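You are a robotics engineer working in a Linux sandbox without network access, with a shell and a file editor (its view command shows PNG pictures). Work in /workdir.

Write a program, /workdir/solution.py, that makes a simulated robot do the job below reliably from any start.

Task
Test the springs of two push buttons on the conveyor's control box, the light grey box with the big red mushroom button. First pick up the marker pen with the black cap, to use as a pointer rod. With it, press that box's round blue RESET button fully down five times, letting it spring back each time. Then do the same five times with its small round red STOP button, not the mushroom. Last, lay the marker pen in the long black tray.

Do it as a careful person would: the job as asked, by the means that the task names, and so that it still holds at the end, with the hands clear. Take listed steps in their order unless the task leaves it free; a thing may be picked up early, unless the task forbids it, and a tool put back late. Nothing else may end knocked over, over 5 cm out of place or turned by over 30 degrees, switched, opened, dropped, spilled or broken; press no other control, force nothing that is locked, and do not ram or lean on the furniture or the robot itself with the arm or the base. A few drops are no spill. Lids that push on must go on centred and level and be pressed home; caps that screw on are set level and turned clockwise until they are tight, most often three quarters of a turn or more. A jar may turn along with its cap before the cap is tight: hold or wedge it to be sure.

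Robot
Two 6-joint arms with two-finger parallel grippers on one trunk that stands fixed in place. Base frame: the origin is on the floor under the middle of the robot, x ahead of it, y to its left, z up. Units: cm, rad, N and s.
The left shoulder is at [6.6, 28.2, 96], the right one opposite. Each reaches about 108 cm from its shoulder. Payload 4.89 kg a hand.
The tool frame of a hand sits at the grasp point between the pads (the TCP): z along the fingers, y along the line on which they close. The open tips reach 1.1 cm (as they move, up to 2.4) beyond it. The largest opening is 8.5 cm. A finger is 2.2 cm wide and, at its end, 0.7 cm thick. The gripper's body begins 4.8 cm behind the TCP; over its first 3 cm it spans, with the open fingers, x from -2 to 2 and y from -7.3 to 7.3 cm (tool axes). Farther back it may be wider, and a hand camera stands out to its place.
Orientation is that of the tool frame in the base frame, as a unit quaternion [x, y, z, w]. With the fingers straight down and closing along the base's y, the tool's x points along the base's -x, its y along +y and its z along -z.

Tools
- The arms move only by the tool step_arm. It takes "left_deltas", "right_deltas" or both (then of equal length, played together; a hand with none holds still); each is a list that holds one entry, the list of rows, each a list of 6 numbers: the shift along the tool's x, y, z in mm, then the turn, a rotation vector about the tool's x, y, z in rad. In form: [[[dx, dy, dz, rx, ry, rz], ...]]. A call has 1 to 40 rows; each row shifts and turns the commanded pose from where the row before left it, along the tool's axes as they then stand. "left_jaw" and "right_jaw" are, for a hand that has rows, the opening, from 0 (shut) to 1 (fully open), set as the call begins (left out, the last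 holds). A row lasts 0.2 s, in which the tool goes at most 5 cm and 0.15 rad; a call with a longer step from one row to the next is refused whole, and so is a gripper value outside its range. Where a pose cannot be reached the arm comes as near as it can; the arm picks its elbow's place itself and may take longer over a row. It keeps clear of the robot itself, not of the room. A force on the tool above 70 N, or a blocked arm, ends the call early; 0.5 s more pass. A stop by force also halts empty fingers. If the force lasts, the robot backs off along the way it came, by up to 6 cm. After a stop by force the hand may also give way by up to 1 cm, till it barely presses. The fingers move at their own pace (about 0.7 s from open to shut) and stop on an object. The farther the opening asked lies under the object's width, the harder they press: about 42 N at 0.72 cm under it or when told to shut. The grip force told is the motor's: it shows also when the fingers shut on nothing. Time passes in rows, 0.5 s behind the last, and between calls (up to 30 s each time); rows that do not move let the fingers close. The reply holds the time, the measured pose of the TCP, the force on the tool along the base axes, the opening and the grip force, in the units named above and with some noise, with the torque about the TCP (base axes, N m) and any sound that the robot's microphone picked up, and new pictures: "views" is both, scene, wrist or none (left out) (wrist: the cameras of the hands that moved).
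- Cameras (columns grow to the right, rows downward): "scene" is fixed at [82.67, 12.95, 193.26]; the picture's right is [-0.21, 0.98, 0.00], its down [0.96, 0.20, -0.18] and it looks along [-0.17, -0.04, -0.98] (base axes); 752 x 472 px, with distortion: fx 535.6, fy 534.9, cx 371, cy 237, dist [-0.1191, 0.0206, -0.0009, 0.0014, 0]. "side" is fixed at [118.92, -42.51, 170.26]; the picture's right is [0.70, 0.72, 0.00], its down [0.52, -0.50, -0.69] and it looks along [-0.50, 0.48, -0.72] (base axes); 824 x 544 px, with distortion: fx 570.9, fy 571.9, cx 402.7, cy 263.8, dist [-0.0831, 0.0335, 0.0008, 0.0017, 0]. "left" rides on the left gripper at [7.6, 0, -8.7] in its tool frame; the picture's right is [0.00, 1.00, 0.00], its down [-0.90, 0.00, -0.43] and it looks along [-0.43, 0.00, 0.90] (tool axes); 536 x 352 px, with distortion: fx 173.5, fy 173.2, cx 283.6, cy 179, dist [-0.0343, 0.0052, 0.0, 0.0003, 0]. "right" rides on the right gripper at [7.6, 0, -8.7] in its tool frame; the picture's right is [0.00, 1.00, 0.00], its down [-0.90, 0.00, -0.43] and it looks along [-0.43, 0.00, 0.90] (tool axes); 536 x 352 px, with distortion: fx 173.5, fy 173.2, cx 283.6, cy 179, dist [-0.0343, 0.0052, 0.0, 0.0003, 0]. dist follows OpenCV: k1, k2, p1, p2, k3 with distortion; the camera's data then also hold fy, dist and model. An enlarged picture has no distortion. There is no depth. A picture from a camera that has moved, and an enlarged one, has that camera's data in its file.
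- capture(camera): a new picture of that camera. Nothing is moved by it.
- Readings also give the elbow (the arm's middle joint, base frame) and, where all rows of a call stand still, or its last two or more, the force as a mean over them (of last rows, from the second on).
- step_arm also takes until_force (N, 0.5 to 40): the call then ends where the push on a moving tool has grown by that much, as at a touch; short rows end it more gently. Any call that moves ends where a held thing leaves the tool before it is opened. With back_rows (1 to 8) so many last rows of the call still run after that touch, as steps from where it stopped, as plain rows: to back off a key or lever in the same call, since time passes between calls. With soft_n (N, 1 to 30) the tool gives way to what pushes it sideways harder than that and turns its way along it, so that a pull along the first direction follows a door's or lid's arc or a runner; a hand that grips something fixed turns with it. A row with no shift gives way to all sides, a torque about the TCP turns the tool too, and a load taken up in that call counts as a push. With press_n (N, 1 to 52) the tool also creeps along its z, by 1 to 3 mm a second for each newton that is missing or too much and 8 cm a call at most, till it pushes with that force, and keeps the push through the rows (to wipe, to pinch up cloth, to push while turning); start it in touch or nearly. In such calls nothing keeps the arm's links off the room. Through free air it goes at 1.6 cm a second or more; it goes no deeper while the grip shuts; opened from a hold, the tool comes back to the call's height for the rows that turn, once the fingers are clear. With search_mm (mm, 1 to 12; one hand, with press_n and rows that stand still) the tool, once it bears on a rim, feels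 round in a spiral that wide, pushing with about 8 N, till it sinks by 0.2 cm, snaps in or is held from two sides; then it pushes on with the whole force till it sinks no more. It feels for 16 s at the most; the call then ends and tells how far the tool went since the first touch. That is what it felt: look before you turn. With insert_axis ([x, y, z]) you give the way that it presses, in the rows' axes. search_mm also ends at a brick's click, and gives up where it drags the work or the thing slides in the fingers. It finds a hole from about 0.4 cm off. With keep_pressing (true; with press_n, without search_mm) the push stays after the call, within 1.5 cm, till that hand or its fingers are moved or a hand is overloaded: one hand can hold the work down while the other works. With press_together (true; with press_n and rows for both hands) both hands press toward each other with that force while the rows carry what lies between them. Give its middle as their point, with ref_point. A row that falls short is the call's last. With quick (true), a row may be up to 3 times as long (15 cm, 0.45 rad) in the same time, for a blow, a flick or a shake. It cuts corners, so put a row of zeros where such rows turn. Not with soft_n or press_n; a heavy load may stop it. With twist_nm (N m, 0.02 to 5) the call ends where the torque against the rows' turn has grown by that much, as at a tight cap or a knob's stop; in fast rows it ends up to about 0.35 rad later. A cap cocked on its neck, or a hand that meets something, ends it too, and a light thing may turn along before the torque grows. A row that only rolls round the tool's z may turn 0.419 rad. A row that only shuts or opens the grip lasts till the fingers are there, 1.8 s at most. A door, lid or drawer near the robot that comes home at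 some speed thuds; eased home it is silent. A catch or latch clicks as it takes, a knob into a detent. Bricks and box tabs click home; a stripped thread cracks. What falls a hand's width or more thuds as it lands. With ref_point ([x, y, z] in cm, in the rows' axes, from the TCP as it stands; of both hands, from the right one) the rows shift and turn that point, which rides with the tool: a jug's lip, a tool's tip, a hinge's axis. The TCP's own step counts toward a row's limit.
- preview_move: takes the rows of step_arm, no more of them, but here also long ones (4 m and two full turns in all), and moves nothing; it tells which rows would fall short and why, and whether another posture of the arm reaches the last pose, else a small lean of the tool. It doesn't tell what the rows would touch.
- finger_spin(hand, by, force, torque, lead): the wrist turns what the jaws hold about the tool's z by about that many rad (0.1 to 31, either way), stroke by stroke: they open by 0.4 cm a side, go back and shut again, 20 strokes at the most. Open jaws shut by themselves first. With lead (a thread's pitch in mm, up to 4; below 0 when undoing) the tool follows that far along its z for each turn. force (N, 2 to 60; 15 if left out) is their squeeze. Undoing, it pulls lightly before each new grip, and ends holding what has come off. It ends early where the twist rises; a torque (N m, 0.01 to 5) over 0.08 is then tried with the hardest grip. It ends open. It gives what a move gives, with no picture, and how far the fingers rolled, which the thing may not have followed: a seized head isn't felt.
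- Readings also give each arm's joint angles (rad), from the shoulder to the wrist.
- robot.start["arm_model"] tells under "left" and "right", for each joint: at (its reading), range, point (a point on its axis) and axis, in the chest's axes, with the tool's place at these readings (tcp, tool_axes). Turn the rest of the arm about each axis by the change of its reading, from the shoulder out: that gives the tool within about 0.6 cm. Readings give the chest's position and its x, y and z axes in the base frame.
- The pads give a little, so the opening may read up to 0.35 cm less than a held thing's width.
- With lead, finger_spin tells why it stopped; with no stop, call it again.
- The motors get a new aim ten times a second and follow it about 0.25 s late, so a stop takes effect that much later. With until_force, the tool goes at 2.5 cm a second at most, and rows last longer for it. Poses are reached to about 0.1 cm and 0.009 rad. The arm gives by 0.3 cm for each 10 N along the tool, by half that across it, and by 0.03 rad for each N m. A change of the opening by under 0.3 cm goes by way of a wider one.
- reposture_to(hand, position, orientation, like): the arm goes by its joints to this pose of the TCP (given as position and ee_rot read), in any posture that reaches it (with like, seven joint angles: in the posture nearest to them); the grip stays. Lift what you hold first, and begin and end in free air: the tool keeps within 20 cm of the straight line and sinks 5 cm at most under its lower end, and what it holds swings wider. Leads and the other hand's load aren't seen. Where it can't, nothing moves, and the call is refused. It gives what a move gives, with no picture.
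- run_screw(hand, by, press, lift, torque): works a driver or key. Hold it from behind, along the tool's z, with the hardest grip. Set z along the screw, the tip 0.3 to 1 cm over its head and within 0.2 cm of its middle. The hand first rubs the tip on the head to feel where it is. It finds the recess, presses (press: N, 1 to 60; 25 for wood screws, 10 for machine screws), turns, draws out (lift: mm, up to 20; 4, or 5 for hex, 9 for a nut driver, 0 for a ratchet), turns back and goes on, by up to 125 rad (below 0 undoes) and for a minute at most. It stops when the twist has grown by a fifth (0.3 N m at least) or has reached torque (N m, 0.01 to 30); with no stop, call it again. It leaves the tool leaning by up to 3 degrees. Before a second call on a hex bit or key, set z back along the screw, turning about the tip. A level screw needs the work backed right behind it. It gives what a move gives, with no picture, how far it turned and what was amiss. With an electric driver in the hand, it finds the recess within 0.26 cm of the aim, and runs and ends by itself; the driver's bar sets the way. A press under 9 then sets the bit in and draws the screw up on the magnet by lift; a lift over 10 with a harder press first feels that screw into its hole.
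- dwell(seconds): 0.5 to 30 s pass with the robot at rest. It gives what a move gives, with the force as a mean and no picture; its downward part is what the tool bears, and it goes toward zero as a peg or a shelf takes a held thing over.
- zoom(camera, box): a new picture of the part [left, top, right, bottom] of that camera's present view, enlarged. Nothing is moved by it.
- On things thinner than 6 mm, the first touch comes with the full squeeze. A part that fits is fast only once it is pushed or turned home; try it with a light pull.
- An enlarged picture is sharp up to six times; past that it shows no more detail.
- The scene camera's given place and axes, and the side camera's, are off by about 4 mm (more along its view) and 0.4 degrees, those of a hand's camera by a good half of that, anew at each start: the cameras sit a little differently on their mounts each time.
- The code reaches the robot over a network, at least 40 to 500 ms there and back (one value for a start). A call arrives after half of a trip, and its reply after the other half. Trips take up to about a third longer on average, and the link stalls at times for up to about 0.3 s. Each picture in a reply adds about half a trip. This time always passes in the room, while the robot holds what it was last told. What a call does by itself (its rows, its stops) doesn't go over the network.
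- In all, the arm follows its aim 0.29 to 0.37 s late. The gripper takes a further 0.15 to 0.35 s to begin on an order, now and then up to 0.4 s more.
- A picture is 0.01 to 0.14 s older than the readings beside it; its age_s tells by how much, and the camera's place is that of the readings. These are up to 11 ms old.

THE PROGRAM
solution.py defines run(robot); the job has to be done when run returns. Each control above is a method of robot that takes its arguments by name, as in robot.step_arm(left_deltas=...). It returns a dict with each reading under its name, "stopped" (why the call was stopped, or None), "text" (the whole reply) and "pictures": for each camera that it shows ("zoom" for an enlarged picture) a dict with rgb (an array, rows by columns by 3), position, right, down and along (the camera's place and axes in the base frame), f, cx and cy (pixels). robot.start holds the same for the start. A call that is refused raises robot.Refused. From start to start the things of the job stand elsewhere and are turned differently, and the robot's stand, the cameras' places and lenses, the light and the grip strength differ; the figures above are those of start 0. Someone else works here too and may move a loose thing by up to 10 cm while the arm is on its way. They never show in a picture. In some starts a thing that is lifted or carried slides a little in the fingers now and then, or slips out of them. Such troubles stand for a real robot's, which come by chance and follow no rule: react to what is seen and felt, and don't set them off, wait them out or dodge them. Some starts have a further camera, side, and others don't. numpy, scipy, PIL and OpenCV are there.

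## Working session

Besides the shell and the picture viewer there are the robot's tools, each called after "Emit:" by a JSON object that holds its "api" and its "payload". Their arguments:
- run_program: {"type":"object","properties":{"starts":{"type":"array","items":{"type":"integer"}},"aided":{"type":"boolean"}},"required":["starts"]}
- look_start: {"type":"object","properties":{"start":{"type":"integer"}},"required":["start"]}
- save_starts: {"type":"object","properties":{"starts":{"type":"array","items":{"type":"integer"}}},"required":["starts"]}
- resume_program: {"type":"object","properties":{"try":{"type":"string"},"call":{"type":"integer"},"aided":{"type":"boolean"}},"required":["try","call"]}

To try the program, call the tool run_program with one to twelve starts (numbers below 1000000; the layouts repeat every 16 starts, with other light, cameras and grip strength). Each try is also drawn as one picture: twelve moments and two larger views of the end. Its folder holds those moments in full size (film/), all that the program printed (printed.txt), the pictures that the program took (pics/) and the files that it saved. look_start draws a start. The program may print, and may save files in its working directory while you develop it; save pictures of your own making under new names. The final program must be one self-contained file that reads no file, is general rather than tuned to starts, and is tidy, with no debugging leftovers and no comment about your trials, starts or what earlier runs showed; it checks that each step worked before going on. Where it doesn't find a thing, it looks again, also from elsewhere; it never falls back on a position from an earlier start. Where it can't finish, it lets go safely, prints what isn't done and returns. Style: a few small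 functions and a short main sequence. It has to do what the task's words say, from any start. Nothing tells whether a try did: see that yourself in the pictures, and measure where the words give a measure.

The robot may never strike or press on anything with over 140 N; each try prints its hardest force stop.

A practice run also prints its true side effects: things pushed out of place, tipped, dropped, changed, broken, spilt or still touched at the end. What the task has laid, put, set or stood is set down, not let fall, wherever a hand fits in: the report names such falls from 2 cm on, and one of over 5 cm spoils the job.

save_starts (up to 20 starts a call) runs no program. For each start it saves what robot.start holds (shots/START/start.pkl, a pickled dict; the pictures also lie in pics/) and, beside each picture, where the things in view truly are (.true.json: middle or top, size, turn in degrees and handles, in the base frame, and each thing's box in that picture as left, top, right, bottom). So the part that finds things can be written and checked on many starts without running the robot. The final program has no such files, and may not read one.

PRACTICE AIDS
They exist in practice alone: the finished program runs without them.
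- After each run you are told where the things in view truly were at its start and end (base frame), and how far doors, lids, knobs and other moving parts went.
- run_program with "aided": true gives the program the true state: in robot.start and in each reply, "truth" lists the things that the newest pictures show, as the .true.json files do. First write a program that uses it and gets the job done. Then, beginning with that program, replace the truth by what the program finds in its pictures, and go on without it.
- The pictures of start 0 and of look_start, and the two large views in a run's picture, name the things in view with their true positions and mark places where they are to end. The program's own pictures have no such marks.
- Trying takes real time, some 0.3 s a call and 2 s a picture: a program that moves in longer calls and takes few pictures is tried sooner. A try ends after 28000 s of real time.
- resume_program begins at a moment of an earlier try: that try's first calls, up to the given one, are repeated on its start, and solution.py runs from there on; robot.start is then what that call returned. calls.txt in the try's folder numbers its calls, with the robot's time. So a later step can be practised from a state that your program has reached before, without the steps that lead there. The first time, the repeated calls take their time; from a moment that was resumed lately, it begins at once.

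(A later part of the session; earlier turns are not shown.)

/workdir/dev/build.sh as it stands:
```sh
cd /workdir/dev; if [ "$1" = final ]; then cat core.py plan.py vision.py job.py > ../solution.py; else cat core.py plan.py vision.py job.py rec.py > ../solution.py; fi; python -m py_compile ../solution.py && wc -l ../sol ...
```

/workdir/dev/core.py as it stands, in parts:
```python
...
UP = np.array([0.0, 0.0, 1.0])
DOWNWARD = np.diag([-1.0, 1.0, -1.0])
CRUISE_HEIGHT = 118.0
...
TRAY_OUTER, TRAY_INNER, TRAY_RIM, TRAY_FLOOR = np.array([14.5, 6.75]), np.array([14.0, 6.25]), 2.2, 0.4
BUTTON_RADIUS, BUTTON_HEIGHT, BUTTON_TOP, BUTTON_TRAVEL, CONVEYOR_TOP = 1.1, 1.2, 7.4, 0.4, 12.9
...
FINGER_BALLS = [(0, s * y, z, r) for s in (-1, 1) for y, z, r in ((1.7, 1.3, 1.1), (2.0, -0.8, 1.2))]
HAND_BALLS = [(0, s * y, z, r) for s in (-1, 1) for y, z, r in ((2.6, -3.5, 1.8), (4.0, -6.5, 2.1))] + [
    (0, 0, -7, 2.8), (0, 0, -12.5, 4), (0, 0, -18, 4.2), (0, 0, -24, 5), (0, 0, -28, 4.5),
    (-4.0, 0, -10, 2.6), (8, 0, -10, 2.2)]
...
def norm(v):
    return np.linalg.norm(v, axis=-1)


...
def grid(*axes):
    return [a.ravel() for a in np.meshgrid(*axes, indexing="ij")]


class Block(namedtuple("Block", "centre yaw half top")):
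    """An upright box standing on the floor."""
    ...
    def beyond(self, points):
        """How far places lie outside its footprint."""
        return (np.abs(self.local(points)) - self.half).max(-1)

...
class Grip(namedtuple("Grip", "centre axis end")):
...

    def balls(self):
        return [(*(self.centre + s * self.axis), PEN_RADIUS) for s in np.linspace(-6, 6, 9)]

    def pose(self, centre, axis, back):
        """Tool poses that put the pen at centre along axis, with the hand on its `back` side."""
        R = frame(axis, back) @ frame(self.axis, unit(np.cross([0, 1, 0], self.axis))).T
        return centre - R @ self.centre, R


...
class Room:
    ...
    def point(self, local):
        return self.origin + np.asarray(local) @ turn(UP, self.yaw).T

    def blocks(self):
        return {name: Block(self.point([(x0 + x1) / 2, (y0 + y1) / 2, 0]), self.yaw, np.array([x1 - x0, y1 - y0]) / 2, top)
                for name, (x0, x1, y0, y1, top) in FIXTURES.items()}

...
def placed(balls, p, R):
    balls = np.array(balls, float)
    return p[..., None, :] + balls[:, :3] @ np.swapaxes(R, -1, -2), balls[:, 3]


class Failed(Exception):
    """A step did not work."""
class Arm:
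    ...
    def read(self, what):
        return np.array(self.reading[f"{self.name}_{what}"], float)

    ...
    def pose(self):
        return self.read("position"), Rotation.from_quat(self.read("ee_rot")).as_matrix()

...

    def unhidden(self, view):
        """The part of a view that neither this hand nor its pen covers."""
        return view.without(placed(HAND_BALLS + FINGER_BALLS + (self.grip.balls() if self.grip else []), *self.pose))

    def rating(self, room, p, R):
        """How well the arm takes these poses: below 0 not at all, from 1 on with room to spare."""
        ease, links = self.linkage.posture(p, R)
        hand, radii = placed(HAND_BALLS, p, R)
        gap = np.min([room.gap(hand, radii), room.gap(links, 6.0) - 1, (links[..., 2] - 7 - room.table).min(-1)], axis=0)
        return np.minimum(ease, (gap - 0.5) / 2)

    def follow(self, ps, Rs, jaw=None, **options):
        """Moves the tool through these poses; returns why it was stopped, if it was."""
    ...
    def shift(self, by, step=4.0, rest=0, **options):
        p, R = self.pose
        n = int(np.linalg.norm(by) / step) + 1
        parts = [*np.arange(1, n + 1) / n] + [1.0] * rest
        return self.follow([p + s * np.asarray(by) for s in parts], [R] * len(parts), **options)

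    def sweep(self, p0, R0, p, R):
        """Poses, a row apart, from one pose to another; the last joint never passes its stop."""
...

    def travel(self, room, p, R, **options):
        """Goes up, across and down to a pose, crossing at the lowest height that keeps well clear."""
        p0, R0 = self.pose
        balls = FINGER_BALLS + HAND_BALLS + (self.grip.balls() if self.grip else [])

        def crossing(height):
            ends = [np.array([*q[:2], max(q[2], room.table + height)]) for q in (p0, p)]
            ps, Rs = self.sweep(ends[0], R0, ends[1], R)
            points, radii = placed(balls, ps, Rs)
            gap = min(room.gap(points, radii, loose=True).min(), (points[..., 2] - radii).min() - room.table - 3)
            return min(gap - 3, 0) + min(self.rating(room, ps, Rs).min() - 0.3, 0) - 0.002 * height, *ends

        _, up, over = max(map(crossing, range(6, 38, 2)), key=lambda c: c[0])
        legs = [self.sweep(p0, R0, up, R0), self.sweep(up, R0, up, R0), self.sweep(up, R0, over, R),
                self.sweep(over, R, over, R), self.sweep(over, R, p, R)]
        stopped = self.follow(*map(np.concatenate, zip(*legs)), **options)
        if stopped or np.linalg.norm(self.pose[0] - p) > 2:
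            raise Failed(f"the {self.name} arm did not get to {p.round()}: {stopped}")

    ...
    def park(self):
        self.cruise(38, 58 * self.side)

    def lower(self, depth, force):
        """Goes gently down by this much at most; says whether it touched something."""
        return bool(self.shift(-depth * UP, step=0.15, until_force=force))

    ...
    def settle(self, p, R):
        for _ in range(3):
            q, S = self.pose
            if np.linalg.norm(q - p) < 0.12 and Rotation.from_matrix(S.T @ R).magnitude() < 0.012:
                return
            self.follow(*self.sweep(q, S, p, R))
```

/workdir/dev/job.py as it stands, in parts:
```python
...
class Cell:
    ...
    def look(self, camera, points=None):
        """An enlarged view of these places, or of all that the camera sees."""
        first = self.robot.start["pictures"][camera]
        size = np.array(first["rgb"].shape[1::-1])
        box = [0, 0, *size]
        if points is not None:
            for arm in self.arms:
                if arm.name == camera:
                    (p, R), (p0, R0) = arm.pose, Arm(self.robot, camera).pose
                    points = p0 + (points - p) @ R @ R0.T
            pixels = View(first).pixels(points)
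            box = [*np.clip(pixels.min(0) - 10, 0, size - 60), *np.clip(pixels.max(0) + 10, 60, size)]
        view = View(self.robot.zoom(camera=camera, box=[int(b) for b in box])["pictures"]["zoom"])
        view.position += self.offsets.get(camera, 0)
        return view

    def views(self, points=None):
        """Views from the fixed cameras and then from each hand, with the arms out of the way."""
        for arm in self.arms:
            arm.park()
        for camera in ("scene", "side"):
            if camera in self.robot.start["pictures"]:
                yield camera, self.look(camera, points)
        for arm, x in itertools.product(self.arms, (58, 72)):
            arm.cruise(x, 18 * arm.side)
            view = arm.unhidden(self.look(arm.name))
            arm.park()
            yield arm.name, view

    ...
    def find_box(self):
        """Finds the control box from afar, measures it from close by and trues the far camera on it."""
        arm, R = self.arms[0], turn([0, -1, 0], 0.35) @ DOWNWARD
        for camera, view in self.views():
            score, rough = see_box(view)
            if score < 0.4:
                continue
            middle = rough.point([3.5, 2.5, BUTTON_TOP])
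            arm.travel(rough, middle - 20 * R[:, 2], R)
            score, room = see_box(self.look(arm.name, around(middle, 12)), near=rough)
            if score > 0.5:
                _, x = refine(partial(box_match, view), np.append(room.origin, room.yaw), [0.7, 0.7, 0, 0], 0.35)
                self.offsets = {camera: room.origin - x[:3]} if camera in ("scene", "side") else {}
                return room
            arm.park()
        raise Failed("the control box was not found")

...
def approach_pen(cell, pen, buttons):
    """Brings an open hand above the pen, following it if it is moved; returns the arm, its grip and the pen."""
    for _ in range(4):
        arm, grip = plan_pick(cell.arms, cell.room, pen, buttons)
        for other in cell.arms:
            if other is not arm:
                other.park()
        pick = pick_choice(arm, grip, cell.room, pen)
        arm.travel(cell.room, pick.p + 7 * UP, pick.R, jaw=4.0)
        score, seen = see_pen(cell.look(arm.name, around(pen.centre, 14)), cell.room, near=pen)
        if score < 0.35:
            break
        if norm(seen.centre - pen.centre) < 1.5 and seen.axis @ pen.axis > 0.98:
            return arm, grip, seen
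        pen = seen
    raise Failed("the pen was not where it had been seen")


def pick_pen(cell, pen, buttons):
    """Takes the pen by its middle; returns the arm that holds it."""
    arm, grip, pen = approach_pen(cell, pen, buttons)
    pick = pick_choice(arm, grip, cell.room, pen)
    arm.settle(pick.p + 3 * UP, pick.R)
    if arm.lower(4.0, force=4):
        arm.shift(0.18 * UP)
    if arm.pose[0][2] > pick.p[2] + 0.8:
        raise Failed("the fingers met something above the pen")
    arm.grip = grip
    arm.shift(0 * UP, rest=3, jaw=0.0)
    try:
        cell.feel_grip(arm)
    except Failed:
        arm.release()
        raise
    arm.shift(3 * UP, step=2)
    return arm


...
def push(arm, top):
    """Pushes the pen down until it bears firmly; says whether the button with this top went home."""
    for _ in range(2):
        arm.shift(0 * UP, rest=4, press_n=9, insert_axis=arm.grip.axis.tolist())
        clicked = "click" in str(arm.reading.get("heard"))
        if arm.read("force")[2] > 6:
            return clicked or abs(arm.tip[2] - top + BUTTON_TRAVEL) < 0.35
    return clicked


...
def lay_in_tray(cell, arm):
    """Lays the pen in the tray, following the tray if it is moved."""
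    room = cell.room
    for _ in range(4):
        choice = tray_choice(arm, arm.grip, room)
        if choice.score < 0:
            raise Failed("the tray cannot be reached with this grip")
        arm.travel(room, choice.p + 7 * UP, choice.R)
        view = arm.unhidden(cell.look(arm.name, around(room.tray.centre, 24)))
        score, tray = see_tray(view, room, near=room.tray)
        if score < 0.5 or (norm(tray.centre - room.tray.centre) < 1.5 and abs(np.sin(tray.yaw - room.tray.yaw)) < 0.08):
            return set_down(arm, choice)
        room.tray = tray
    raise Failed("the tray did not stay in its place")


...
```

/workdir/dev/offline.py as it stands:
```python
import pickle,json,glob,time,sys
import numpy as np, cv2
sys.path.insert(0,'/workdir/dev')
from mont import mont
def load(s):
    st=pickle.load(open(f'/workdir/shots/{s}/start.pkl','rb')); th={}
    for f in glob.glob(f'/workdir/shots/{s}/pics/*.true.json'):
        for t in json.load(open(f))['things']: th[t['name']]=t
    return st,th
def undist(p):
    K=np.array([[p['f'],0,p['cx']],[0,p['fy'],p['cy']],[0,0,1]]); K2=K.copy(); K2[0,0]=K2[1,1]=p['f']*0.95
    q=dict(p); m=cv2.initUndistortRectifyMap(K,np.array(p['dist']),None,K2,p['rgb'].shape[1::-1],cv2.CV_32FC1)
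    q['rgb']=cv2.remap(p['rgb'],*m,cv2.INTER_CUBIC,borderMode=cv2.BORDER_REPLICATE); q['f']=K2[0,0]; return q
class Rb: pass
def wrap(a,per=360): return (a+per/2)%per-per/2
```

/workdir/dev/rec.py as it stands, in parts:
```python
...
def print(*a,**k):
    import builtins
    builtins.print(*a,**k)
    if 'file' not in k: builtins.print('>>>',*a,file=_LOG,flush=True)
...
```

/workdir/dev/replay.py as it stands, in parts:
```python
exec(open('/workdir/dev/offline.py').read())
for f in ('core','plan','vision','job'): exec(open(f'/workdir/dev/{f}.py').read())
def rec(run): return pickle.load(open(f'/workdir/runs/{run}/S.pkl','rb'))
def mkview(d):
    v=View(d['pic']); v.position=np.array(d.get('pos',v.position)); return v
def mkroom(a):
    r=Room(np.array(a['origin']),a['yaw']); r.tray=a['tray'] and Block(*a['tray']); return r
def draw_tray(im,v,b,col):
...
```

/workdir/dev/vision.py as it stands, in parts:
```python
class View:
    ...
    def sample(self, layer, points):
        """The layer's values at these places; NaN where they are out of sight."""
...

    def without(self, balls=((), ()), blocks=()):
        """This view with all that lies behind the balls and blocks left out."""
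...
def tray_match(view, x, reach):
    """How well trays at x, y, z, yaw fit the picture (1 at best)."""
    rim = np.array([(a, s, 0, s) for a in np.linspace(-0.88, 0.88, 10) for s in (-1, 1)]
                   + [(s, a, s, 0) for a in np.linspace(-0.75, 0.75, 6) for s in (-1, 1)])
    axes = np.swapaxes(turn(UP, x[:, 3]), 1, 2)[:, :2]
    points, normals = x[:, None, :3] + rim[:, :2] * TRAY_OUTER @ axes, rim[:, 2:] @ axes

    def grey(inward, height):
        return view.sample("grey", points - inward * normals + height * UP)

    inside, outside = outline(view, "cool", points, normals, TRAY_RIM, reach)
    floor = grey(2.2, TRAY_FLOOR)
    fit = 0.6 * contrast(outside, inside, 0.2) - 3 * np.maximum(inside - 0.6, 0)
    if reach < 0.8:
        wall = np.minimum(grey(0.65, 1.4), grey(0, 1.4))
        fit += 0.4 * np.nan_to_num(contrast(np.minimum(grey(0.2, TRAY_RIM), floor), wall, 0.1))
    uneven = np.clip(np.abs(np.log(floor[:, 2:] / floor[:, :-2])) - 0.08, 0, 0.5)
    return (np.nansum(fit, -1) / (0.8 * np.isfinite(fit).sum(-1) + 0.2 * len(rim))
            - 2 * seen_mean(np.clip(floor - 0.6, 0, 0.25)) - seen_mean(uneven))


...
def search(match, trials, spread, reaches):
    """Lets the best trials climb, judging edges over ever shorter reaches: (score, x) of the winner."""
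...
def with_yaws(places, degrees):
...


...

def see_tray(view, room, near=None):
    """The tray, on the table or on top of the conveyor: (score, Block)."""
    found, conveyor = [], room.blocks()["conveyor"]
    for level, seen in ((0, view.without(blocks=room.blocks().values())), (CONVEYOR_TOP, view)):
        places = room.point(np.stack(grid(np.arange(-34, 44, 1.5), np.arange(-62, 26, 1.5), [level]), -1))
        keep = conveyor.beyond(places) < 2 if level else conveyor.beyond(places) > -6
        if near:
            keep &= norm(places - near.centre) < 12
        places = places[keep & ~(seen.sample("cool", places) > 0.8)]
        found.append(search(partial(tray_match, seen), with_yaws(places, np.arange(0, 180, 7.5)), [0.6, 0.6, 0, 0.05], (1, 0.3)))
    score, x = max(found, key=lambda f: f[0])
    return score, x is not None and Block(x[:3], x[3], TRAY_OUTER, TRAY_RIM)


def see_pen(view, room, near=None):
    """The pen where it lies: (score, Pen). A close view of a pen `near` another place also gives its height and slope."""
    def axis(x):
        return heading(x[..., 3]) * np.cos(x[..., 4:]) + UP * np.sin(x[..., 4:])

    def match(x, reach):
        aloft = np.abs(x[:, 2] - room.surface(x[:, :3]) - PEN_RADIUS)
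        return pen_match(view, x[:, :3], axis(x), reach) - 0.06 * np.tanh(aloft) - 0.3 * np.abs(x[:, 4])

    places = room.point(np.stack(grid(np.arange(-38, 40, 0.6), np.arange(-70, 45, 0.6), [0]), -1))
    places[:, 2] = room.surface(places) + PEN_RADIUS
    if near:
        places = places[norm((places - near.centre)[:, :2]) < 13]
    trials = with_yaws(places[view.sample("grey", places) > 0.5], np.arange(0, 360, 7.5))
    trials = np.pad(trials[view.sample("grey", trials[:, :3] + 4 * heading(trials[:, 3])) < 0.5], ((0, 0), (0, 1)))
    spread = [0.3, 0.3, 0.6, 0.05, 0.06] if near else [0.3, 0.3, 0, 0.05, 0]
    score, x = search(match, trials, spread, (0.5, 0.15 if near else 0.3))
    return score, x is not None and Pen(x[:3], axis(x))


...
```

```bash
cd /workdir/dev && python - <<'E'
s=open('core.py').read()
a=s.index("    def travel(self"); b=s.index("    def lower(self")
s=s[:a]+'''    def crossing(self, room, p, R):
        """The ends of the lowest way across to a pose that keeps well clear and within reach."""
        (p0, R0), ways = self.pose, []
        for height in range(6, 38, 2):
            ends = [np.array([*q[:2], max(q[2], room.table + height)]) for q in (p0, p)]
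            ps, Rs = self.sweep(ends[0], R0, ends[1], R)
            points, radii = placed(self.balls(), ps, Rs)
            gap = min(room.gap(points, radii, loose=True).min(), (points[..., 2] - radii).min() - room.table - 3)
            ways.append((min(gap - 3, 0) + min(self.rating(room, ps, Rs).min() - 0.3, 0) - 0.002 * height, ends))
        return max(ways, key=lambda way: way[0])[1]

    def travel(self, room, p, R, **options):
        """Goes up, across and down to a pose; straight, while the room is not known."""
        p0, R0 = self.pose
        up, over = self.crossing(room, p, R) if room else (p0, p)
        legs = [self.sweep(p0, R0, up, R0), self.sweep(up, R0, over, R), self.sweep(over, R, p, R)]
        stopped = self.follow(*map(np.concatenate, zip(*legs)), **options)
        if stopped or norm(self.pose[0] - p) > 2:
            raise Failed(f"the {self.name} arm did not get to {p.round()}: {stopped}")

    def cruise(self, room, x=38, y=58):
        """Takes the hand high up on its own side; by default out of the cameras' way."""
        goal = np.array([x, y * self.side, CRUISE_HEIGHT])
        if norm(goal - self.pose[0]) > 2:
            self.travel(room, goal, DOWNWARD)

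'''+s[b:]
s=s.replace('''    def unhidden(self, view):
        """The part of a view that neither this hand nor its pen covers."""
        return view.without(placed(HAND_BALLS + FINGER_BALLS + (self.grip.balls() if self.grip else []), *self.pose))
''','''    def balls(self):
        return HAND_BALLS + FINGER_BALLS + (self.grip.balls() if self.grip else [])

    def unhidden(self, view):
        """The part of a view that neither this hand nor its pen covers."""
        return view.without(placed(self.balls(), *self.pose))
''')
s=s.replace("np.linalg.norm(q - p) < 0.12 and Rotation.from_matrix(S.T @ R).magnitude() < 0.012","norm(q - p) < 0.15 and Rotation.from_matrix(S.T @ R).magnitude() < 0.02")
open('core.py','w').write(s)

s=open('job.py').read()
s=s.replace('''        for arm in self.arms:
            arm.park()
        for camera''','''        for arm in self.arms:
            arm.cruise(self.room)
        for camera''')
s=s.replace('''            arm.cruise(x, 18 * arm.side)
            view = arm.unhidden(self.look(arm.name))
            arm.park()
''','''            arm.cruise(self.room, x, 18)
            view = arm.unhidden(self.look(arm.name))
            arm.cruise(self.room)
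''')
s=s.replace('''                return room
            arm.park()
''','''                return room
            arm.cruise(rough)
''')
s=s.replace("other.park()","other.cruise(cell.room)").replace("        arm.park()\n","        arm.cruise(cell.room)\n")
s=s.replace('''    if arm.lower(4.0, force=4):
        arm.shift(0.18 * UP)
''','''    if arm.lower(4.0, force=4):
        arm.shift(0.18 * UP)
    else:
        arm.settle(pick.p, pick.R)
''')
s=s.replace('''        if score < 0.5 or (norm(tray.centre - room.tray.centre) < 1.5 and abs(np.sin(tray.yaw - room.tray.yaw)) < 0.08):
''','''        if score < 0.25 or norm(tray.centre - room.tray.centre) + 12 * abs(tray.yaw - room.tray.yaw) < 2:
''')
s=s.replace("if arm.read(\"force\")[2] > 6:","if arm.read(\"force\")[2] > 5:")
open('job.py','w').write(s)

s=open('vision.py').read()
a=s.index("def see_tray("); b=s.index("def see_pen(")
s=s[:a]+'''def see_tray(view, room, near=None):
    """The tray, on the table or on top of the conveyor: (score, Block). It takes clear signs to put it elsewhere than `near`."""
    def match(seen, x, reach):
        moved = norm(x[:, :3] - near.centre) + 12 * np.abs(x[:, 3] - near.yaw) if near else 0
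        return tray_match(seen, x, reach) - 0.12 * np.tanh((moved / 2.5) ** 2)

    found, conveyor = [], room.blocks()["conveyor"]
    yaws = np.degrees(near.yaw) + np.arange(-30, 31, 7.5) if near else np.arange(0, 180, 7.5)
    for level, seen in ((0, view.without(blocks=room.blocks().values())), (CONVEYOR_TOP, view)):
        places = room.point(np.stack(grid(np.arange(-34, 44, 1.5), np.arange(-62, 26, 1.5), [level]), -1))
        keep = conveyor.beyond(places) < 2 if level else conveyor.beyond(places) > -6
        if near:
            keep &= norm(places - near.centre) < 12
        places = places[keep & ~(seen.sample("cool", places) > 0.8)]
        found.append(search(partial(match, seen), with_yaws(places, yaws), [0.6, 0.6, 0, 0.05], (1, 0.3)))
    score, x = max(found, key=lambda f: f[0])
    return score, x is not None and Block(x[:3], x[3], TRAY_OUTER, TRAY_RIM)


'''+s[b:]
s=s.replace("(0.8 * np.isfinite(fit).sum(-1) + 0.2 * len(rim))","(0.6 * np.isfinite(fit).sum(-1) + 0.4 * len(rim))")
s=s.replace('''    places = room.point(np.stack(grid(np.arange(-38, 40, 0.6)''','''    view = view.without(blocks=[room.blocks()["display"]])
    places = room.point(np.stack(grid(np.arange(-38, 40, 0.6)''')
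open('vision.py','w').write(s)
E
cat > t_re.py <<'E'
exec(open('/workdir/dev/replay.py').read())
fn=sys.argv[1]
for run in sys.argv[2:]:
    for d in rec(run):
        if d['fn']!='see_pen' or d['cam'] not in('scene','side'): continue
        v=mkview(d); room=mkroom(d['args'][0]); t=d['truth'].get('marker pen')
        sc,pen=see_pen(v,room)
        c=np.array(t['centre']) if t else pen.centre
        sc2,p2=see_pen(v.without((c+np.outer([-4,0,4],pen.axis),[3]*3)),room)
        print(run,d['n'],f"{sc:.2f} {(pen.centre-c).round(1)} | false {sc2:.2f} {(p2.centre-room.origin).round()}",flush=True)
E
cd .. && python dev/t_re.py pen 010_start0; sh dev/build.sh
```

```text
010_start0 8 0.69 [-0.1  0.3  0.1] | false 0.41 [ 35. -61.   1.]
010_start0 21 0.64 [0.1 0.3 0.2] | false 0.41 [ 35. -62.   1.]
010_start0 105 0.63 [-0.2  0.1 -1. ] | false 0.41 [ 35. -61.   1.]
010_start0 121 0.61 [-0.1  0.2  0.1] | false 0.41 [ 35. -61.   1.]
010_start0 142 0.64 [-0.3  0.  -1.1] | false 0.41 [ 35. -61.   1.]
010_start0 157 0.63 [-0.1  0.3  0.1] | false 0.41 [ 35. -61.   1.]
010_start0 178 0.62 [-0.3  0.1 -1.1] | false 0.41 [ 35. -62.   1.]
010_start0 194 0.59 [-0.1  0.3 -0. ] | false 0.42 [ 35. -62.   1.]
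010_start0 196 0.59 [-0.1  0.3 -0. ] | false 0.41 [ 35. -62.   1.]
010_start0 198 0.59 [-0.1  0.3 -0. ] | false 0.41 [ 35. -61.   1.]
874 ../solution.py
```

Emit:
{"api": "run_program", "payload": {"starts": [0,1,2,3,4,5], "aided": true}}

```text
start 0: the program ran to its end; ended at 160 s after 84 calls; force stops 0; side effects: none; picture: runs/012_start0/film.png
truly, at the start (base frame, cm): marker pen middle [66.4, 18.2, 80.9], turned 38.0 degrees; reset button middle [91.2, 16.0, 86.8], slid to -0.0 (shut 0.0, open 0.4); belt stop button middle [84.0, 16.0, 86.8], slid to -0.0 (shut 0.0, open 0.4); black parts tray top [84.0, -19.9, 80.4], turned 127.0 degrees
truly, at the end (base frame, cm): marker pen middle [83.2, -20.0, 81.3], turned -64.0 degrees; reset button middle [91.2, 16.0, 86.8], slid to -0.0 (shut 0.0, open 0.4); belt stop button middle [84.0, 16.0, 86.8], slid to -0.0 (shut 0.0, open 0.4); black parts tray top [84.0, -19.9, 80.4], turned 127.0 degrees; radio module middle [55.4, -45.0, 81.5], turned -90.0 degrees
truly, parts that move: reset button slides from 0 (shut) to 4 (open) mm: -0 at the start, -0 to 4 on the way, -0 at the end; belt stop button slides from 0 (shut) to 4 (open) mm: -0 at the start, -0 to 4 on the way, -0 at the end; belt start button slides from 0 (shut) to 4 (open) mm: -0 at the start, -0 to -0 on the way, -0 at the end; belt direction switch turns from -25 (shut) to 25 (open) degrees: -25 at the start, -25 to -25 on the way, -25 at the end; main switch turns from 0 (shut) to 90 (open) degrees: 90 at the start, 90 to 90 on the way, 90 at the end; belt speed dial turns from 0 (shut) to 180 (open) degrees: 90 at the start, 90 to 90 on the way, 90 at the end; shuttle switch turns from -25 (shut) to 25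 (open) degrees: -25 at the start, -25 to -25 on the way, -25 at the end; emergency stop button slides from 0 (shut) to 8 (open) mm: 0 at the start, 0 to 0 on the way, 0 at the end
Done.

start 1: the program ran to its end; ended at 176 s after 81 calls; force stops 0; side effects: none; picture: runs/012_start1/film.png
truly, at the start (base frame, cm): marker pen middle [64.7, 20.6, 80.9], turned -145.0 degrees; reset button middle [91.2, 16.0, 86.8], slid to -0.0 (shut 0.0, open 0.4); belt stop button middle [84.0, 16.0, 86.8], slid to -0.0 (shut 0.0, open 0.4); black parts tray top [63.6, -16.2, 80.4], turned 79.0 degrees; parts tray middle [63.6, -16.2, 81.1], turned 79.0 degrees; main switch middle [84.5, 28.5, 87.4], turned to 90.0 degrees (shut 0.0, open 90.0); kitchen scale tare button middle [81.4, 39.5, 81.9], slid to -0.0 (shut 0.0, open 0.2); belt start button middle [84.0, 21.5, 86.8], slid to -0.0 (shut 0.0, open 0.4); radio module middle [68.0, -41.5, 81.5], turned -90.0 degrees
truly, at the end (base frame, cm): marker pen middle [63.8, -16.2, 81.3], turned -101.0 degrees; reset button middle [91.2, 16.0, 86.8], slid to -0.0 (shut 0.0, open 0.4); belt stop button middle [84.0, 16.0, 86.8], slid to -0.0 (shut 0.0, open 0.4); black parts tray top [63.6, -16.2, 80.4], turned 79.0 degrees
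truly, parts that move: reset button slides from 0 (shut) to 4 (open) mm: -0 at the start, -0 to 4 on the way, -0 at the end; belt stop button slides from 0 (shut) to 4 (open) mm: -0 at the start, -0 to 4 on the way, -0 at the end; main switch turns from 0 (shut) to 90 (open) degrees: 90 at the start, 90 to 90 on the way, 90 at the end; kitchen scale tare button slides from 0 (shut) to 2 (open) mm: -0 at the start, -0 to -0 on the way, -0 at the end; belt start button slides from 0 (shut) to 4 (open) mm: -0 at the start, -0 to -0 on the way, -0 at the end; belt direction switch turns from -25 (shut) to 25 (open) degrees: -25 at the start, -25 to -25 on the way, -25 at the end; shuttle switch turns from -25 (shut) to 25 (open) degrees: -25 at the start, -25 to -25 on the way, -25 at the end; belt speed dial turns from 0 (shut) to 180 (open) degrees: 90 at the start, 90 to 90 on the way, 90 at the end
Done.

start 2: the program ran to its end; ended at 181 s after 94 calls; force stops 0; side effects: none; picture: runs/012_start2/film.png
truly, at the start (base frame, cm): marker pen middle [47.8, 2.3, 80.9], turned 69.0 degrees; reset button middle [86.2, 21.0, 86.8], slid to -0.0 (shut 0.0, open 0.4); belt stop button middle [79.0, 21.0, 86.8], slid to -0.0 (shut 0.0, open 0.4); black parts tray top [76.4, -19.7, 80.4], turned 119.0 degrees; main switch middle [79.5, 33.5, 87.4], turned to 90.0 degrees (shut 0.0, open 90.0); belt start button middle [79.0, 26.5, 86.8], slid to -0.0 (shut 0.0, open 0.4); kitchen scale tare button middle [76.4, 44.5, 81.9], slid to -0.0 (shut 0.0, open 0.2); belt direction switch middle [77.8, 15.0, 88.6], turned to -25.0 degrees (shut -25.0, open 25.0)
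truly, at the end (base frame, cm): marker pen middle [77.5, -20.7, 81.3], turned -62.0 degrees; reset button middle [86.2, 21.0, 86.8], slid to -0.0 (shut 0.0, open 0.4); belt stop button middle [79.0, 21.0, 86.8], slid to -0.0 (shut 0.0, open 0.4); black parts tray top [76.4, -19.7, 80.4], turned 119.0 degrees; radio module middle [52.8, -40.0, 81.5], turned -90.0 degrees
truly, parts that move: reset button slides from 0 (shut) to 4 (open) mm: -0 at the start, -0 to 4 on the way, -0 at the end; belt stop button slides from 0 (shut) to 4 (open) mm: -0 at the start, -0 to 4 on the way, -0 at the end; main switch turns from 0 (shut) to 90 (open) degrees: 90 at the start, 90 to 90 on the way, 90 at the end; belt start button slides from 0 (shut) to 4 (open) mm: -0 at the start, -0 to -0 on the way, -0 at the end; kitchen scale tare button slides from 0 (shut) to 2 (open) mm: -0 at the start, -0 to -0 on the way, -0 at the end; belt direction switch turns from -25 (shut) to 25 (open) degrees: -25 at the start, -25 to -25 on the way, -25 at the end; shuttle switch turns from -25 (shut) to 25 (open) degrees: -25 at the start, -25 to -25 on the way, -25 at the end; belt speed dial turns from 0 (shut) to 180 (open) degrees: 90 at the start, 90 to 90 on the way, 90 at the end
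Trying again: the pen slipped out of the fingers
Done.

start 3: the program ran to its end; ended at 704 s after 198 calls; force stops 0; side effects: none; picture: runs/012_start3/film.png
truly, at the start (base frame, cm): marker pen middle [65.2, -28.5, 80.9], turned -37.0 degrees; reset button middle [86.2, 21.0, 86.8], slid to -0.0 (shut 0.0, open 0.4); belt stop button middle [79.0, 21.0, 86.8], slid to -0.0 (shut 0.0, open 0.4); black parts tray top [96.1, -14.6, 93.2], turned 76.0 degrees; belt start button middle [79.0, 26.5, 86.8], slid to -0.0 (shut 0.0, open 0.4); main switch middle [79.5, 33.5, 87.4], turned to 90.0 degrees (shut 0.0, open 90.0); belt direction switch middle [77.8, 15.0, 88.6], turned to -25.0 degrees (shut -25.0, open 25.0); belt speed dial middle [86.2, 26.5, 87.2], turned to 90.0 degrees (shut 0.0, open 180.0); shuttle switch middle [85.3, 15.0, 88.6], turned to -25.0 degrees (shut -25.0, open 25.0); emergency stop button middle [88.5, 33.5, 88.9], slid to 0.0 (shut 0.0, open 0.8); kitchen scale tare button middle [76.4, 44.5, 81.9], slid to -0.0 (shut 0.0, open 0.2)
truly, at the end (base frame, cm): marker pen middle [94.7, -16.8, 94.1], turned 63.0 degrees; reset button middle [86.2, 21.0, 86.8], slid to -0.0 (shut 0.0, open 0.4); belt stop button middle [79.0, 21.0, 86.8], slid to -0.0 (shut 0.0, open 0.4); black parts tray top [96.1, -14.6, 93.2], turned 76.0 degrees
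truly, parts that move: reset button slides from 0 (shut) to 4 (open) mm: -0 at the start, -0 to 4 on the way, -0 at the end; belt stop button slides from 0 (shut) to 4 (open) mm: -0 at the start, -0 to 4 on the way, -0 at the end; belt start button slides from 0 (shut) to 4 (open) mm: -0 at the start, -0 to -0 on the way, -0 at the end; main switch turns from 0 (shut) to 90 (open) degrees: 90 at the start, 90 to 90 on the way, 90 at the end; belt direction switch turns from -25 (shut) to 25 (open) degrees: -25 at the start, -25 to -25 on the way, -25 at the end; belt speed dial turns from 0 (shut) to 180 (open) degrees: 90 at the start, 90 to 90 on the way, 90 at the end; shuttle switch turns from -25 (shut) to 25 (open) degrees: -25 at the start, -25 to -25 on the way, -25 at the end; emergency stop button slides from 0 (shut) to 8 (open) mm: 0 at the start, 0 to 0 on the way, 0 at the end
Trying again: the pen was not where it had been seen
Trying again: the pen was not where it had been seen
Trying again: the pen was not where it had been seen
Trying again: the pen slipped out of the fingers
Trying again: the pen was not where it had been seen
Trying again: the pen slipped out of the fingers
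Trying again: the pen was not where it had been seen
Trying again: the pen lies where no hand can take it
Trying again: the pen slipped out of the fingers
Not done: presses left []; the pen was not seen to lie in the tray.

start 4: the program ran to its end; ended at 156 s after 88 calls; force stops 0; side effects: none; picture: runs/012_start4/film.png
truly, at the start (base frame, cm): marker pen middle [62.9, -0.9, 80.9], turned -19.0 degrees; reset button middle [81.2, 11.0, 86.8], slid to -0.0 (shut 0.0, open 0.4); belt stop button middle [74.0, 11.0, 86.8], slid to -0.0 (shut 0.0, open 0.4); black parts tray top [78.6, -15.6, 80.4], turned -167.0 degrees; main switch middle [74.5, 23.5, 87.4], turned to 90.0 degrees (shut 0.0, open 90.0); belt start button middle [74.0, 16.5, 86.8], slid to -0.0 (shut 0.0, open 0.4); belt direction switch middle [72.8, 5.0, 88.6], turned to -25.0 degrees (shut -25.0, open 25.0); kitchen scale tare button middle [71.4, 34.5, 81.9], slid to -0.0 (shut 0.0, open 0.2); belt speed dial middle [81.2, 16.5, 87.2], turned to 90.0 degrees (shut 0.0, open 180.0); emergency stop button middle [83.5, 23.5, 88.9], slid to 0.0 (shut 0.0, open 0.8); shuttle switch middle [80.3, 5.0, 88.6], turned to -25.0 degrees (shut -25.0, open 25.0)
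truly, at the end (base frame, cm): marker pen middle [73.9, -16.5, 81.3], turned 36.0 degrees; reset button middle [81.2, 11.0, 86.8], slid to -0.0 (shut 0.0, open 0.4); belt stop button middle [74.0, 11.0, 86.8], slid to -0.0 (shut 0.0, open 0.4); black parts tray top [78.6, -15.6, 80.4], turned -167.0 degrees; radio module middle [58.0, -46.5, 81.5], turned -90.0 degrees
truly, parts that move: reset button slides from 0 (shut) to 4 (open) mm: -0 at the start, -0 to 4 on the way, -0 at the end; belt stop button slides from 0 (shut) to 4 (open) mm: -0 at the start, -0 to 4 on the way, -0 at the end; main switch turns from 0 (shut) to 90 (open) degrees: 90 at the start, 90 to 90 on the way, 90 at the end; belt start button slides from 0 (shut) to 4 (open) mm: -0 at the start, -0 to -0 on the way, -0 at the end; belt direction switch turns from -25 (shut) to 25 (open) degrees: -25 at the start, -25 to -25 on the way, -25 at the end; kitchen scale tare button slides from 0 (shut) to 2 (open) mm: -0 at the start, -0 to -0 on the way, -0 at the end; belt speed dial turns from 0 (shut) to 180 (open) degrees: 90 at the start, 90 to 90 on the way, 90 at the end; emergency stop button slides from 0 (shut) to 8 (open) mm: 0 at the start, 0 to 0 on the way, 0 at the end
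Done.

start 5: the program ran to its end; ended at 172 s after 94 calls; force stops 0; side effects: none; picture: runs/012_start5/film.png
truly, at the start (base frame, cm): marker pen middle [67.6, 10.2, 80.9], turned -101.0 degrees; reset button middle [86.2, 16.0, 86.8], slid to -0.0 (shut 0.0, open 0.4); belt stop button middle [79.0, 16.0, 86.8], slid to -0.0 (shut 0.0, open 0.4); black parts tray top [72.3, -20.5, 80.4], turned -123.0 degrees
truly, at the end (base frame, cm): marker pen middle [73.0, -20.1, 81.3], turned 69.0 degrees; reset button middle [86.2, 16.0, 86.8], slid to -0.0 (shut 0.0, open 0.4); belt stop button middle [79.0, 16.0, 86.8], slid to -0.0 (shut 0.0, open 0.4); black parts tray top [72.3, -20.5, 80.4], turned -123.0 degrees; radio module middle [48.6, -45.0, 81.5], turned -90.0 degrees
truly, parts that move: reset button slides from 0 (shut) to 4 (open) mm: -0 at the start, -0 to 4 on the way, -0 at the end; belt stop button slides from 0 (shut) to 4 (open) mm: -0 at the start, -0 to 4 on the way, -0 at the end; belt direction switch turns from -25 (shut) to 25 (open) degrees: -25 at the start, -25 to -25 on the way, -25 at the end; belt start button slides from 0 (shut) to 4 (open) mm: -0 at the start, -0 to -0 on the way, -0 at the end; main switch turns from 0 (shut) to 90 (open) degrees: 90 at the start, 90 to 90 on the way, 90 at the end; shuttle switch turns from -25 (shut) to 25 (open) degrees: -25 at the start, -25 to -25 on the way, -25 at the end; belt speed dial turns from 0 (shut) to 180 (open) degrees: 90 at the start, 90 to 90 on the way, 90 at the end; emergency stop button slides from 0 (shut) to 8 (open) mm: 0 at the start, 0 to 0 on the way, 0 at the end
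Done.
```

```bash
cd /workdir && grep -v -e "press_n" -e "left_jaw': 0.[34]" -e "right_jaw': 0.[34]" -e see_grip runs/012_start3/log.txt | cut -c1-175 | head -75; echo; grep -B3 -A3 slipped runs/012_start2/log.txt | cut -c1-175
```

```text
#3 see_box scene 0.67 err [-0.73, -1.19, -0.58] yaw 0.1 at [78.27, 19.81, 79.42] (1.0s)
#5 see_box left 0.93 err [-0.31, 0.07, 0.06] yaw 0.2 at [78.69, 21.07, 80.06] (0.6s)
#7 see_tray scene 0.42 err [-0.49, 0.88, 0.16] -0.3 at [95.6, -13.7, 93.0] 76 (2.7s)
#8 see_pen scene 0.69 err [-0.05, 0.71, 0.06] 0.7 pitch -0.0 true [65.2, -28.5, 80.9] -37.0 0 at [65.1, -27.8, 81.0] [0.81, -0.59, -0.0] (2.8s)
#10 see_pen right 0.35 err [3.84, 8.26, 0.57] 109.5 pitch -4.9 true [57.8, -30.6, 80.8] -36.0 30 at [61.6, -22.3, 81.4] [0.28, 0.96, -0.09] (1.3s)
>>> Trying again: the pen was not where it had been seen
#12 see_tray scene 0.42 err [-0.49, 0.88, 0.16] -0.2 at [95.6, -13.7, 93.0] 76 (2.6s)
#13 see_pen scene 0.69 err [0.02, 0.67, 0.06] 0.1 pitch -0.0 true [56.2, -30.6, 80.9] -38.0 18 at [56.2, -29.9, 81.0] [0.79, -0.61, -0.0] (4.4s)
#15 see_pen right 0.72 err [0.18, 0.08, 0.3] -0.8 pitch 0.0 true [56.2, -30.6, 80.9] -38.0 18 at [56.4, -30.5, 81.2] [0.78, -0.63, 0.0] (1.3s)
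  #17 t=66.6 right 27 {'until_force': 4} p=[55.81, -30.09, 82.47] F=[0.8, -0.3, 0.2] w=3.98  stopped in row 27 (right hand): the force on the tool change [56.2, -30.6, 80.9] 
  #19 t=69.7 right 4 {'right_jaw': 0.0} p=[55.81, -30.07, 82.64] F=[0.1, -0.7, 0.5] w=1.69   [56.3, -30.6, 80.9] 
#76 see_tray right 0.56 err [0.21, -0.14, 0.16] -0.2 at [96.3, -14.7, 93.0] 76 (1.9s)
  #78 t=153.5 right 31 {'until_force': 3} p=[94.41, -17.23, 95.89] F=[0.1, 0.9, 1.9] w=1.69  stopped in row 25 (right hand): the force on the tool change [94.8, -16.8, 94.1] 
#82 see_tray scene 0.43 err [-0.22, 0.81, 0.16] -0.3 at [95.9, -13.8, 93.0] 76 (2.7s)
#83 see_pen scene 0.43 err [-0.68, 0.84, 0.16] 7.2 pitch 0.0 true [94.7, -16.8, 94.1] 63.0 20 at [94.0, -16.0, 94.3] [0.34, 0.94, 0.0] (4.0s)
#84 see_pen side 0.61 err [-11.71, 37.2, -7.14] -153.4 pitch 0.0 true [94.7, -16.8, 94.1] 63.0 20 at [83.0, 20.4, 87.0] [-0.01, -1.0, 0.0] (2.6s)
#86 see_pen left 0.42 err [-17.28, 37.99, -7.5] 18.7 pitch 0.6 true [94.7, -16.8, 94.1] 63.0 20 at [77.4, 21.2, 86.6] [0.14, 0.99, 0.01] (1.2s)
#89 see_pen right 0.39 err [-16.59, 34.44, -6.97] -88.0 pitch -0.1 true [94.7, -16.8, 94.1] 63.0 20 at [78.1, 17.6, 87.1] [0.91, -0.42, -0.0] (1.5s)
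#92 see_pen left 0.46 err [-20.29, 38.32, -7.07] 22.7 pitch -3.2 true [94.7, -16.8, 94.1] 63.0 20 at [74.4, 21.5, 87.0] [0.07, 1.0, -0.06] (1.6s)
#95 see_pen right 0.55 err [-19.17, 46.0, -8.75] 28.3 pitch 2.8 true [94.7, -16.8, 94.1] 63.0 20 at [75.5, 29.2, 85.3] [-0.02, 1.0, 0.05] (1.6s)
>>> Trying again: the pen was not where it had been seen
#97 see_tray scene 0.43 err [-0.24, 0.81, 0.16] -0.4 at [95.9, -13.8, 93.0] 76 (3.5s)
#98 see_pen scene 0.43 err [-0.68, 0.84, 0.16] 7.2 pitch -0.0 true [94.7, -16.8, 94.1] 63.0 20 at [94.0, -16.0, 94.3] [0.34, 0.94, -0.0] (3.9s)
#99 see_pen side 0.61 err [-11.71, 37.2, -7.14] -153.4 pitch 0.0 true [94.7, -16.8, 94.1] 63.0 20 at [83.0, 20.4, 87.0] [-0.01, -1.0, 0.0] (4.1s)
#101 see_pen left 0.42 err [-16.96, 38.07, -7.28] 19.9 pitch -0.2 true [94.7, -16.8, 94.1] 63.0 20 at [77.7, 21.3, 86.8] [0.12, 0.99, -0.0] (1.3s)
#104 see_pen right 0.51 err [-19.48, 26.27, -11.51] 27.7 pitch 2.2 true [94.7, -16.8, 94.1] 63.0 20 at [75.2, 9.5, 82.6] [-0.01, 1.0, 0.04] (1.2s)
#106 see_pen right 0.40 err [-14.02, 28.82, -7.12] -168.7 pitch -0.6 true [94.7, -16.8, 94.1] 63.0 20 at [80.7, 12.0, 87.0] [-0.27, -0.96, -0.01] (1.5s)
#109 see_pen left 0.41 err [-18.22, 35.29, -7.21] -171.4 pitch -6.3 true [94.7, -16.8, 94.1] 63.0 20 at [76.5, 18.5, 86.9] [-0.31, -0.94, -0.11] (1.4s)
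>>> Trying again: the pen was not where it had been seen
#111 see_tray scene 0.43 err [-0.24, 0.81, 0.16] -0.4 at [95.9, -13.8, 93.0] 76 (3.4s)
#112 see_pen scene 0.43 err [-0.69, 0.83, 0.16] 7.2 pitch -0.0 true [94.7, -16.8, 94.1] 63.0 20 at [94.0, -16.0, 94.3] [0.34, 0.94, -0.0] (3.6s)
#113 see_pen side 0.61 err [-11.71, 37.2, -7.14] -153.4 pitch 0.0 true [94.7, -16.8, 94.1] 63.0 20 at [83.0, 20.4, 87.0] [-0.01, -1.0, 0.0] (2.4s)
#115 see_pen left 0.41 err [-17.3, 37.95, -7.51] 18.4 pitch 2.7 true [94.7, -16.8, 94.1] 63.0 20 at [77.4, 21.2, 86.6] [0.15, 0.99, 0.05] (1.4s)
#118 see_pen right 0.38 err [-18.69, 34.64, -7.5] 122.6 pitch 0.0 true [94.7, -16.8, 94.1] 63.0 20 at [76.0, 17.8, 86.6] [-1.0, -0.1, 0.0] (1.1s)
#121 see_pen right 0.47 err [-18.96, 44.87, -7.14] 32.8 pitch 4.9 true [94.7, -16.8, 94.1] 63.0 20 at [75.7, 28.1, 87.0] [-0.1, 0.99, 0.09] (0.9s)
#124 see_pen right 0.45 err [-19.53, 45.47, -6.1] 25.1 pitch -0.0 true [94.7, -16.8, 94.1] 63.0 20 at [75.2, 28.7, 88.0] [0.03, 1.0, -0.0] (1.3s)
  #126 t=375.0 right 27 {'until_force': 4} p=[75.21, 27.89, 88.98] F=[0.6, 0.4, 0.0] w=3.95   [94.7, -16.8, 94.1] 
  #128 t=378.2 right 4 {'right_jaw': 0.0} p=[75.14, 27.95, 89.83] F=[-0.6, 0.5, -0.6] w=0.01   [94.7, -16.8, 94.1] 
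>>> Trying again: the pen slipped out of the fingers
#130 see_tray scene 0.43 err [-0.21, 0.8, 0.16] -0.2 at [95.9, -13.8, 93.0] 76 (3.3s)
#131 see_pen scene 0.43 err [-0.68, 0.84, 0.16] 7.2 pitch -0.0 true [94.7, -16.8, 94.1] 63.0 20 at [94.0, -16.0, 94.3] [0.34, 0.94, -0.0] (3.5s)
#132 see_pen side 0.61 err [-11.71, 37.2, -7.14] -153.4 pitch 0.0 true [94.7, -16.8, 94.1] 63.0 20 at [83.0, 20.4, 87.0] [-0.01, -1.0, 0.0] (3.6s)
#134 see_pen left 0.40 err [-9.57, 40.8, -6.63] -64.4 pitch 0.4 true [94.7, -16.8, 94.1] 63.0 20 at [85.1, 24.0, 87.5] [1.0, -0.02, 0.01] (1.3s)
#136 see_pen left 0.38 err [-18.49, 47.7, -7.33] -162.7 pitch -0.2 true [94.7, -16.8, 94.1] 63.0 20 at [76.2, 30.9, 86.8] [-0.17, -0.99, -0.0] (1.4s)
#139 see_pen right 0.49 err [-19.33, 46.18, -7.73] 27.9 pitch 1.8 true [94.7, -16.8, 94.1] 63.0 20 at [75.4, 29.4, 86.4] [-0.02, 1.0, 0.03] (1.6s)
#142 see_pen left 0.59 err [-19.36, 45.65, -9.42] 28.2 pitch -2.4 true [94.7, -16.8, 94.1] 63.0 20 at [75.3, 28.8, 84.7] [-0.02, 1.0, -0.04] (1.3s)
>>> Trying again: the pen was not where it had been seen
#144 see_tray scene 0.43 err [-0.24, 0.81, 0.16] -0.4 at [95.9, -13.8, 93.0] 76 (4.2s)
#145 see_pen scene 0.43 err [-0.68, 0.84, 0.16] 7.2 pitch -0.0 true [94.7, -16.8, 94.1] 63.0 20 at [94.0, -16.0, 94.3] [0.34, 0.94, -0.0] (4.7s)
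#146 see_pen side 0.60 err [-11.71, 37.2, -7.14] -153.4 pitch 0.0 true [94.7, -16.8, 94.1] 63.0 20 at [83.0, 20.4, 87.0] [-0.01, -1.0, 0.0] (3.8s)
#148 see_pen left 0.42 err [-16.99, 38.08, -7.24] 20.0 pitch -0.7 true [94.7, -16.8, 94.1] 63.0 20 at [77.7, 21.3, 86.9] [0.12, 0.99, -0.01] (1.5s)
#151 see_pen right 0.43 err [-19.45, 45.55, -7.14] 22.2 pitch 5.3 true [94.7, -16.8, 94.1] 63.0 20 at [75.2, 28.7, 87.0] [0.08, 0.99, 0.09] (1.6s)
#153 see_pen right 0.43 err [-19.57, 45.46, -6.67] 24.8 pitch -5.6 true [94.7, -16.8, 94.1] 63.0 20 at [75.1, 28.7, 87.4] [0.04, 0.99, -0.1] (1.6s)
  #155 t=504.7 right 27 {'until_force': 4} p=[75.25, 28.05, 88.52] F=[-1.7, -0.9, 3.6] w=4.0   [94.7, -16.8, 94.1] 
  #158 t=508.8 right 4 {'right_jaw': 0.0} p=[75.11, 28.17, 89.28] F=[0.0, -0.8, -0.6] w=0.0   [94.7, -16.8, 94.1] 
>>> Trying again: the pen slipped out of the fingers
#160 see_tray scene 0.43 err [-0.23, 0.81, 0.16] -0.3 at [95.9, -13.8, 93.0] 76 (4.1s)
#161 see_pen scene 0.43 err [-0.68, 0.84, 0.16] 7.2 pitch -0.0 true [94.7, -16.8, 94.1] 63.0 20 at [94.0, -16.0, 94.3] [0.34, 0.94, -0.0] (4.4s)
#162 see_pen side 0.61 err [-11.71, 37.2, -7.14] -153.4 pitch 0.0 true [94.7, -16.8, 94.1] 63.0 20 at [83.0, 20.4, 87.0] [-0.01, -1.0, 0.0] (4.1s)
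#164 see_pen left 0.41 err [-17.23, 37.88, -7.46] 17.3 pitch 3.9 true [94.7, -16.8, 94.1] 63.0 20 at [77.5, 21.1, 86.6] [0.17, 0.98, 0.07] (1.4s)
#166 see_pen left 0.42 err [-15.97, 40.14, -6.93] -58.1 pitch -3.6 true [94.7, -16.8, 94.1] 63.0 20 at [78.7, 23.3, 87.2] [0.99, 0.08, -0.06] (1.1s)
#169 see_pen right 0.47 err [-12.29, 47.76, -7.14] -151.0 pitch -0.5 true [94.7, -16.8, 94.1] 63.0 20 at [82.4, 31.0, 87.0] [0.03, -1.0, -0.01] (1.8s)
#172 see_pen left 0.39 err [-9.85, 41.8, -6.51] -140.8 pitch -0.0 true [94.7, -16.8, 94.1] 63.0 20 at [84.8, 25.0, 87.6] [0.21, -0.98, -0.0] (1.6s)
>>> Trying again: the pen was not where it had been seen
#174 see_tray scene 0.44 err [-0.21, 0.81, 0.16] -0.2 at [95.9, -13.8, 93.0] 76 (3.9s)
#175 see_pen scene 0.43 err [-0.68, 0.84, 0.16] 7.2 pitch -0.0 true [94.7, -16.8, 94.1] 63.0 20 at [94.0, -16.0, 94.3] [0.34, 0.94, -0.0] (4.7s)
#176 see_pen side 0.61 err [-11.71, 37.2, -7.14] -153.4 pitch 0.0 true [94.7, -16.8, 94.1] 63.0 20 at [83.0, 20.4, 87.0] [-0.01, -1.0, 0.0] (4.3s)
#178 see_pen left 0.41 err [-14.32, 46.69, -8.43] 107.1 pitch -0.0 true [94.7, -16.8, 94.1] 63.0 20 at [80.4, 29.9, 85.7] [-0.99, 0.17, -0.0] (1.4s)
>>> Trying again: the pen lies where no hand can take it
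#180 see_tray scene 0.43 err [-0.24, 0.81, 0.16] -0.4 at [95.9, -13.8, 93.0] 76 (3.8s)
#181 see_pen scene 0.43 err [-0.68, 0.84, 0.16] 7.2 pitch 0.0 true [94.7, -16.8, 94.1] 63.0 20 at [94.0, -16.0, 94.3] [0.34, 0.94, 0.0] (4.8s)
#182 see_pen side 0.61 err [-11.71, 37.2, -7.14] -153.4 pitch 0.0 true [94.7, -16.8, 94.1] 63.0 20 at [83.0, 20.4, 87.0] [-0.01, -1.0, 0.0] (4.2s)
#184 see_pen left 0.43 err [-17.09, 38.02, -7.32] 20.7 pitch 0.0 true [94.7, -16.8, 94.1] 63.0 20 at [77.6, 21.2, 86.8] [0.11, 0.99, 0.0] (1.4s)
#187 see_pen right 0.58 err [-19.37, 46.01, -9.01] 28.2 pitch -1.9 true [94.7, -16.8, 94.1] 63.0 20 at [75.3, 29.2, 85.1] [-0.02, 1.0, -0.03] (1.7s)
#190 see_pen left 0.47 err [-19.68, 45.5, -6.51] 25.9 pitch -0.3 true [94.7, -16.8, 94.1] 63.0 20 at [75.0, 28.7, 87.6] [0.02, 1.0, -0.01] (1.6s)

#10 see_pen left 0.70 err [-0.13, -0.38, -0.18] -0.5 pitch 0.0 true [47.8, 2.3, 80.9] 69.0 0 at [47.7, 1.9, 80.7] [0.37, 0.93, 0.0] (1.1s)
  #12 t=44.1 left 27 {'until_force': 4} p=[47.31, 1.03, 82.41] F=[-0.2, 0.6, 0.1] w=4.05  stopped in row 24 (left hand): the force on the tool changed [55.2, 7.0, 80.9] 
  #14 t=47.2 left 4 {'left_jaw': 0.0} p=[47.31, 1.04, 82.64] F=[-0.3, 0.4, -0.6] w=0.0   [55.2, 7.0, 80.9] 
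>>> Trying again: the pen slipped out of the fingers
#16 see_tray scene 0.59 err [0.82, -0.17, 0.03] -0.9 at [77.2, -19.9, 80.0] 118 (2.8s)
#17 see_pen scene 0.67 err [0.79, -0.19, 0.03] 1.9 pitch -0.0 true [55.2, 7.0, 80.9] 58.0 0 at [56.0, 6.8, 80.9] [0.5, 0.86, -0.0] (3.5s)
  #18 t=69.0 left 24 {'left_jaw': 0.47058823529411764} p=[55.44, 6.04, 89.48] F=[0.4, 0.1, 0.0] w=4.0   [55.2, 7.0, 80.9] 
```

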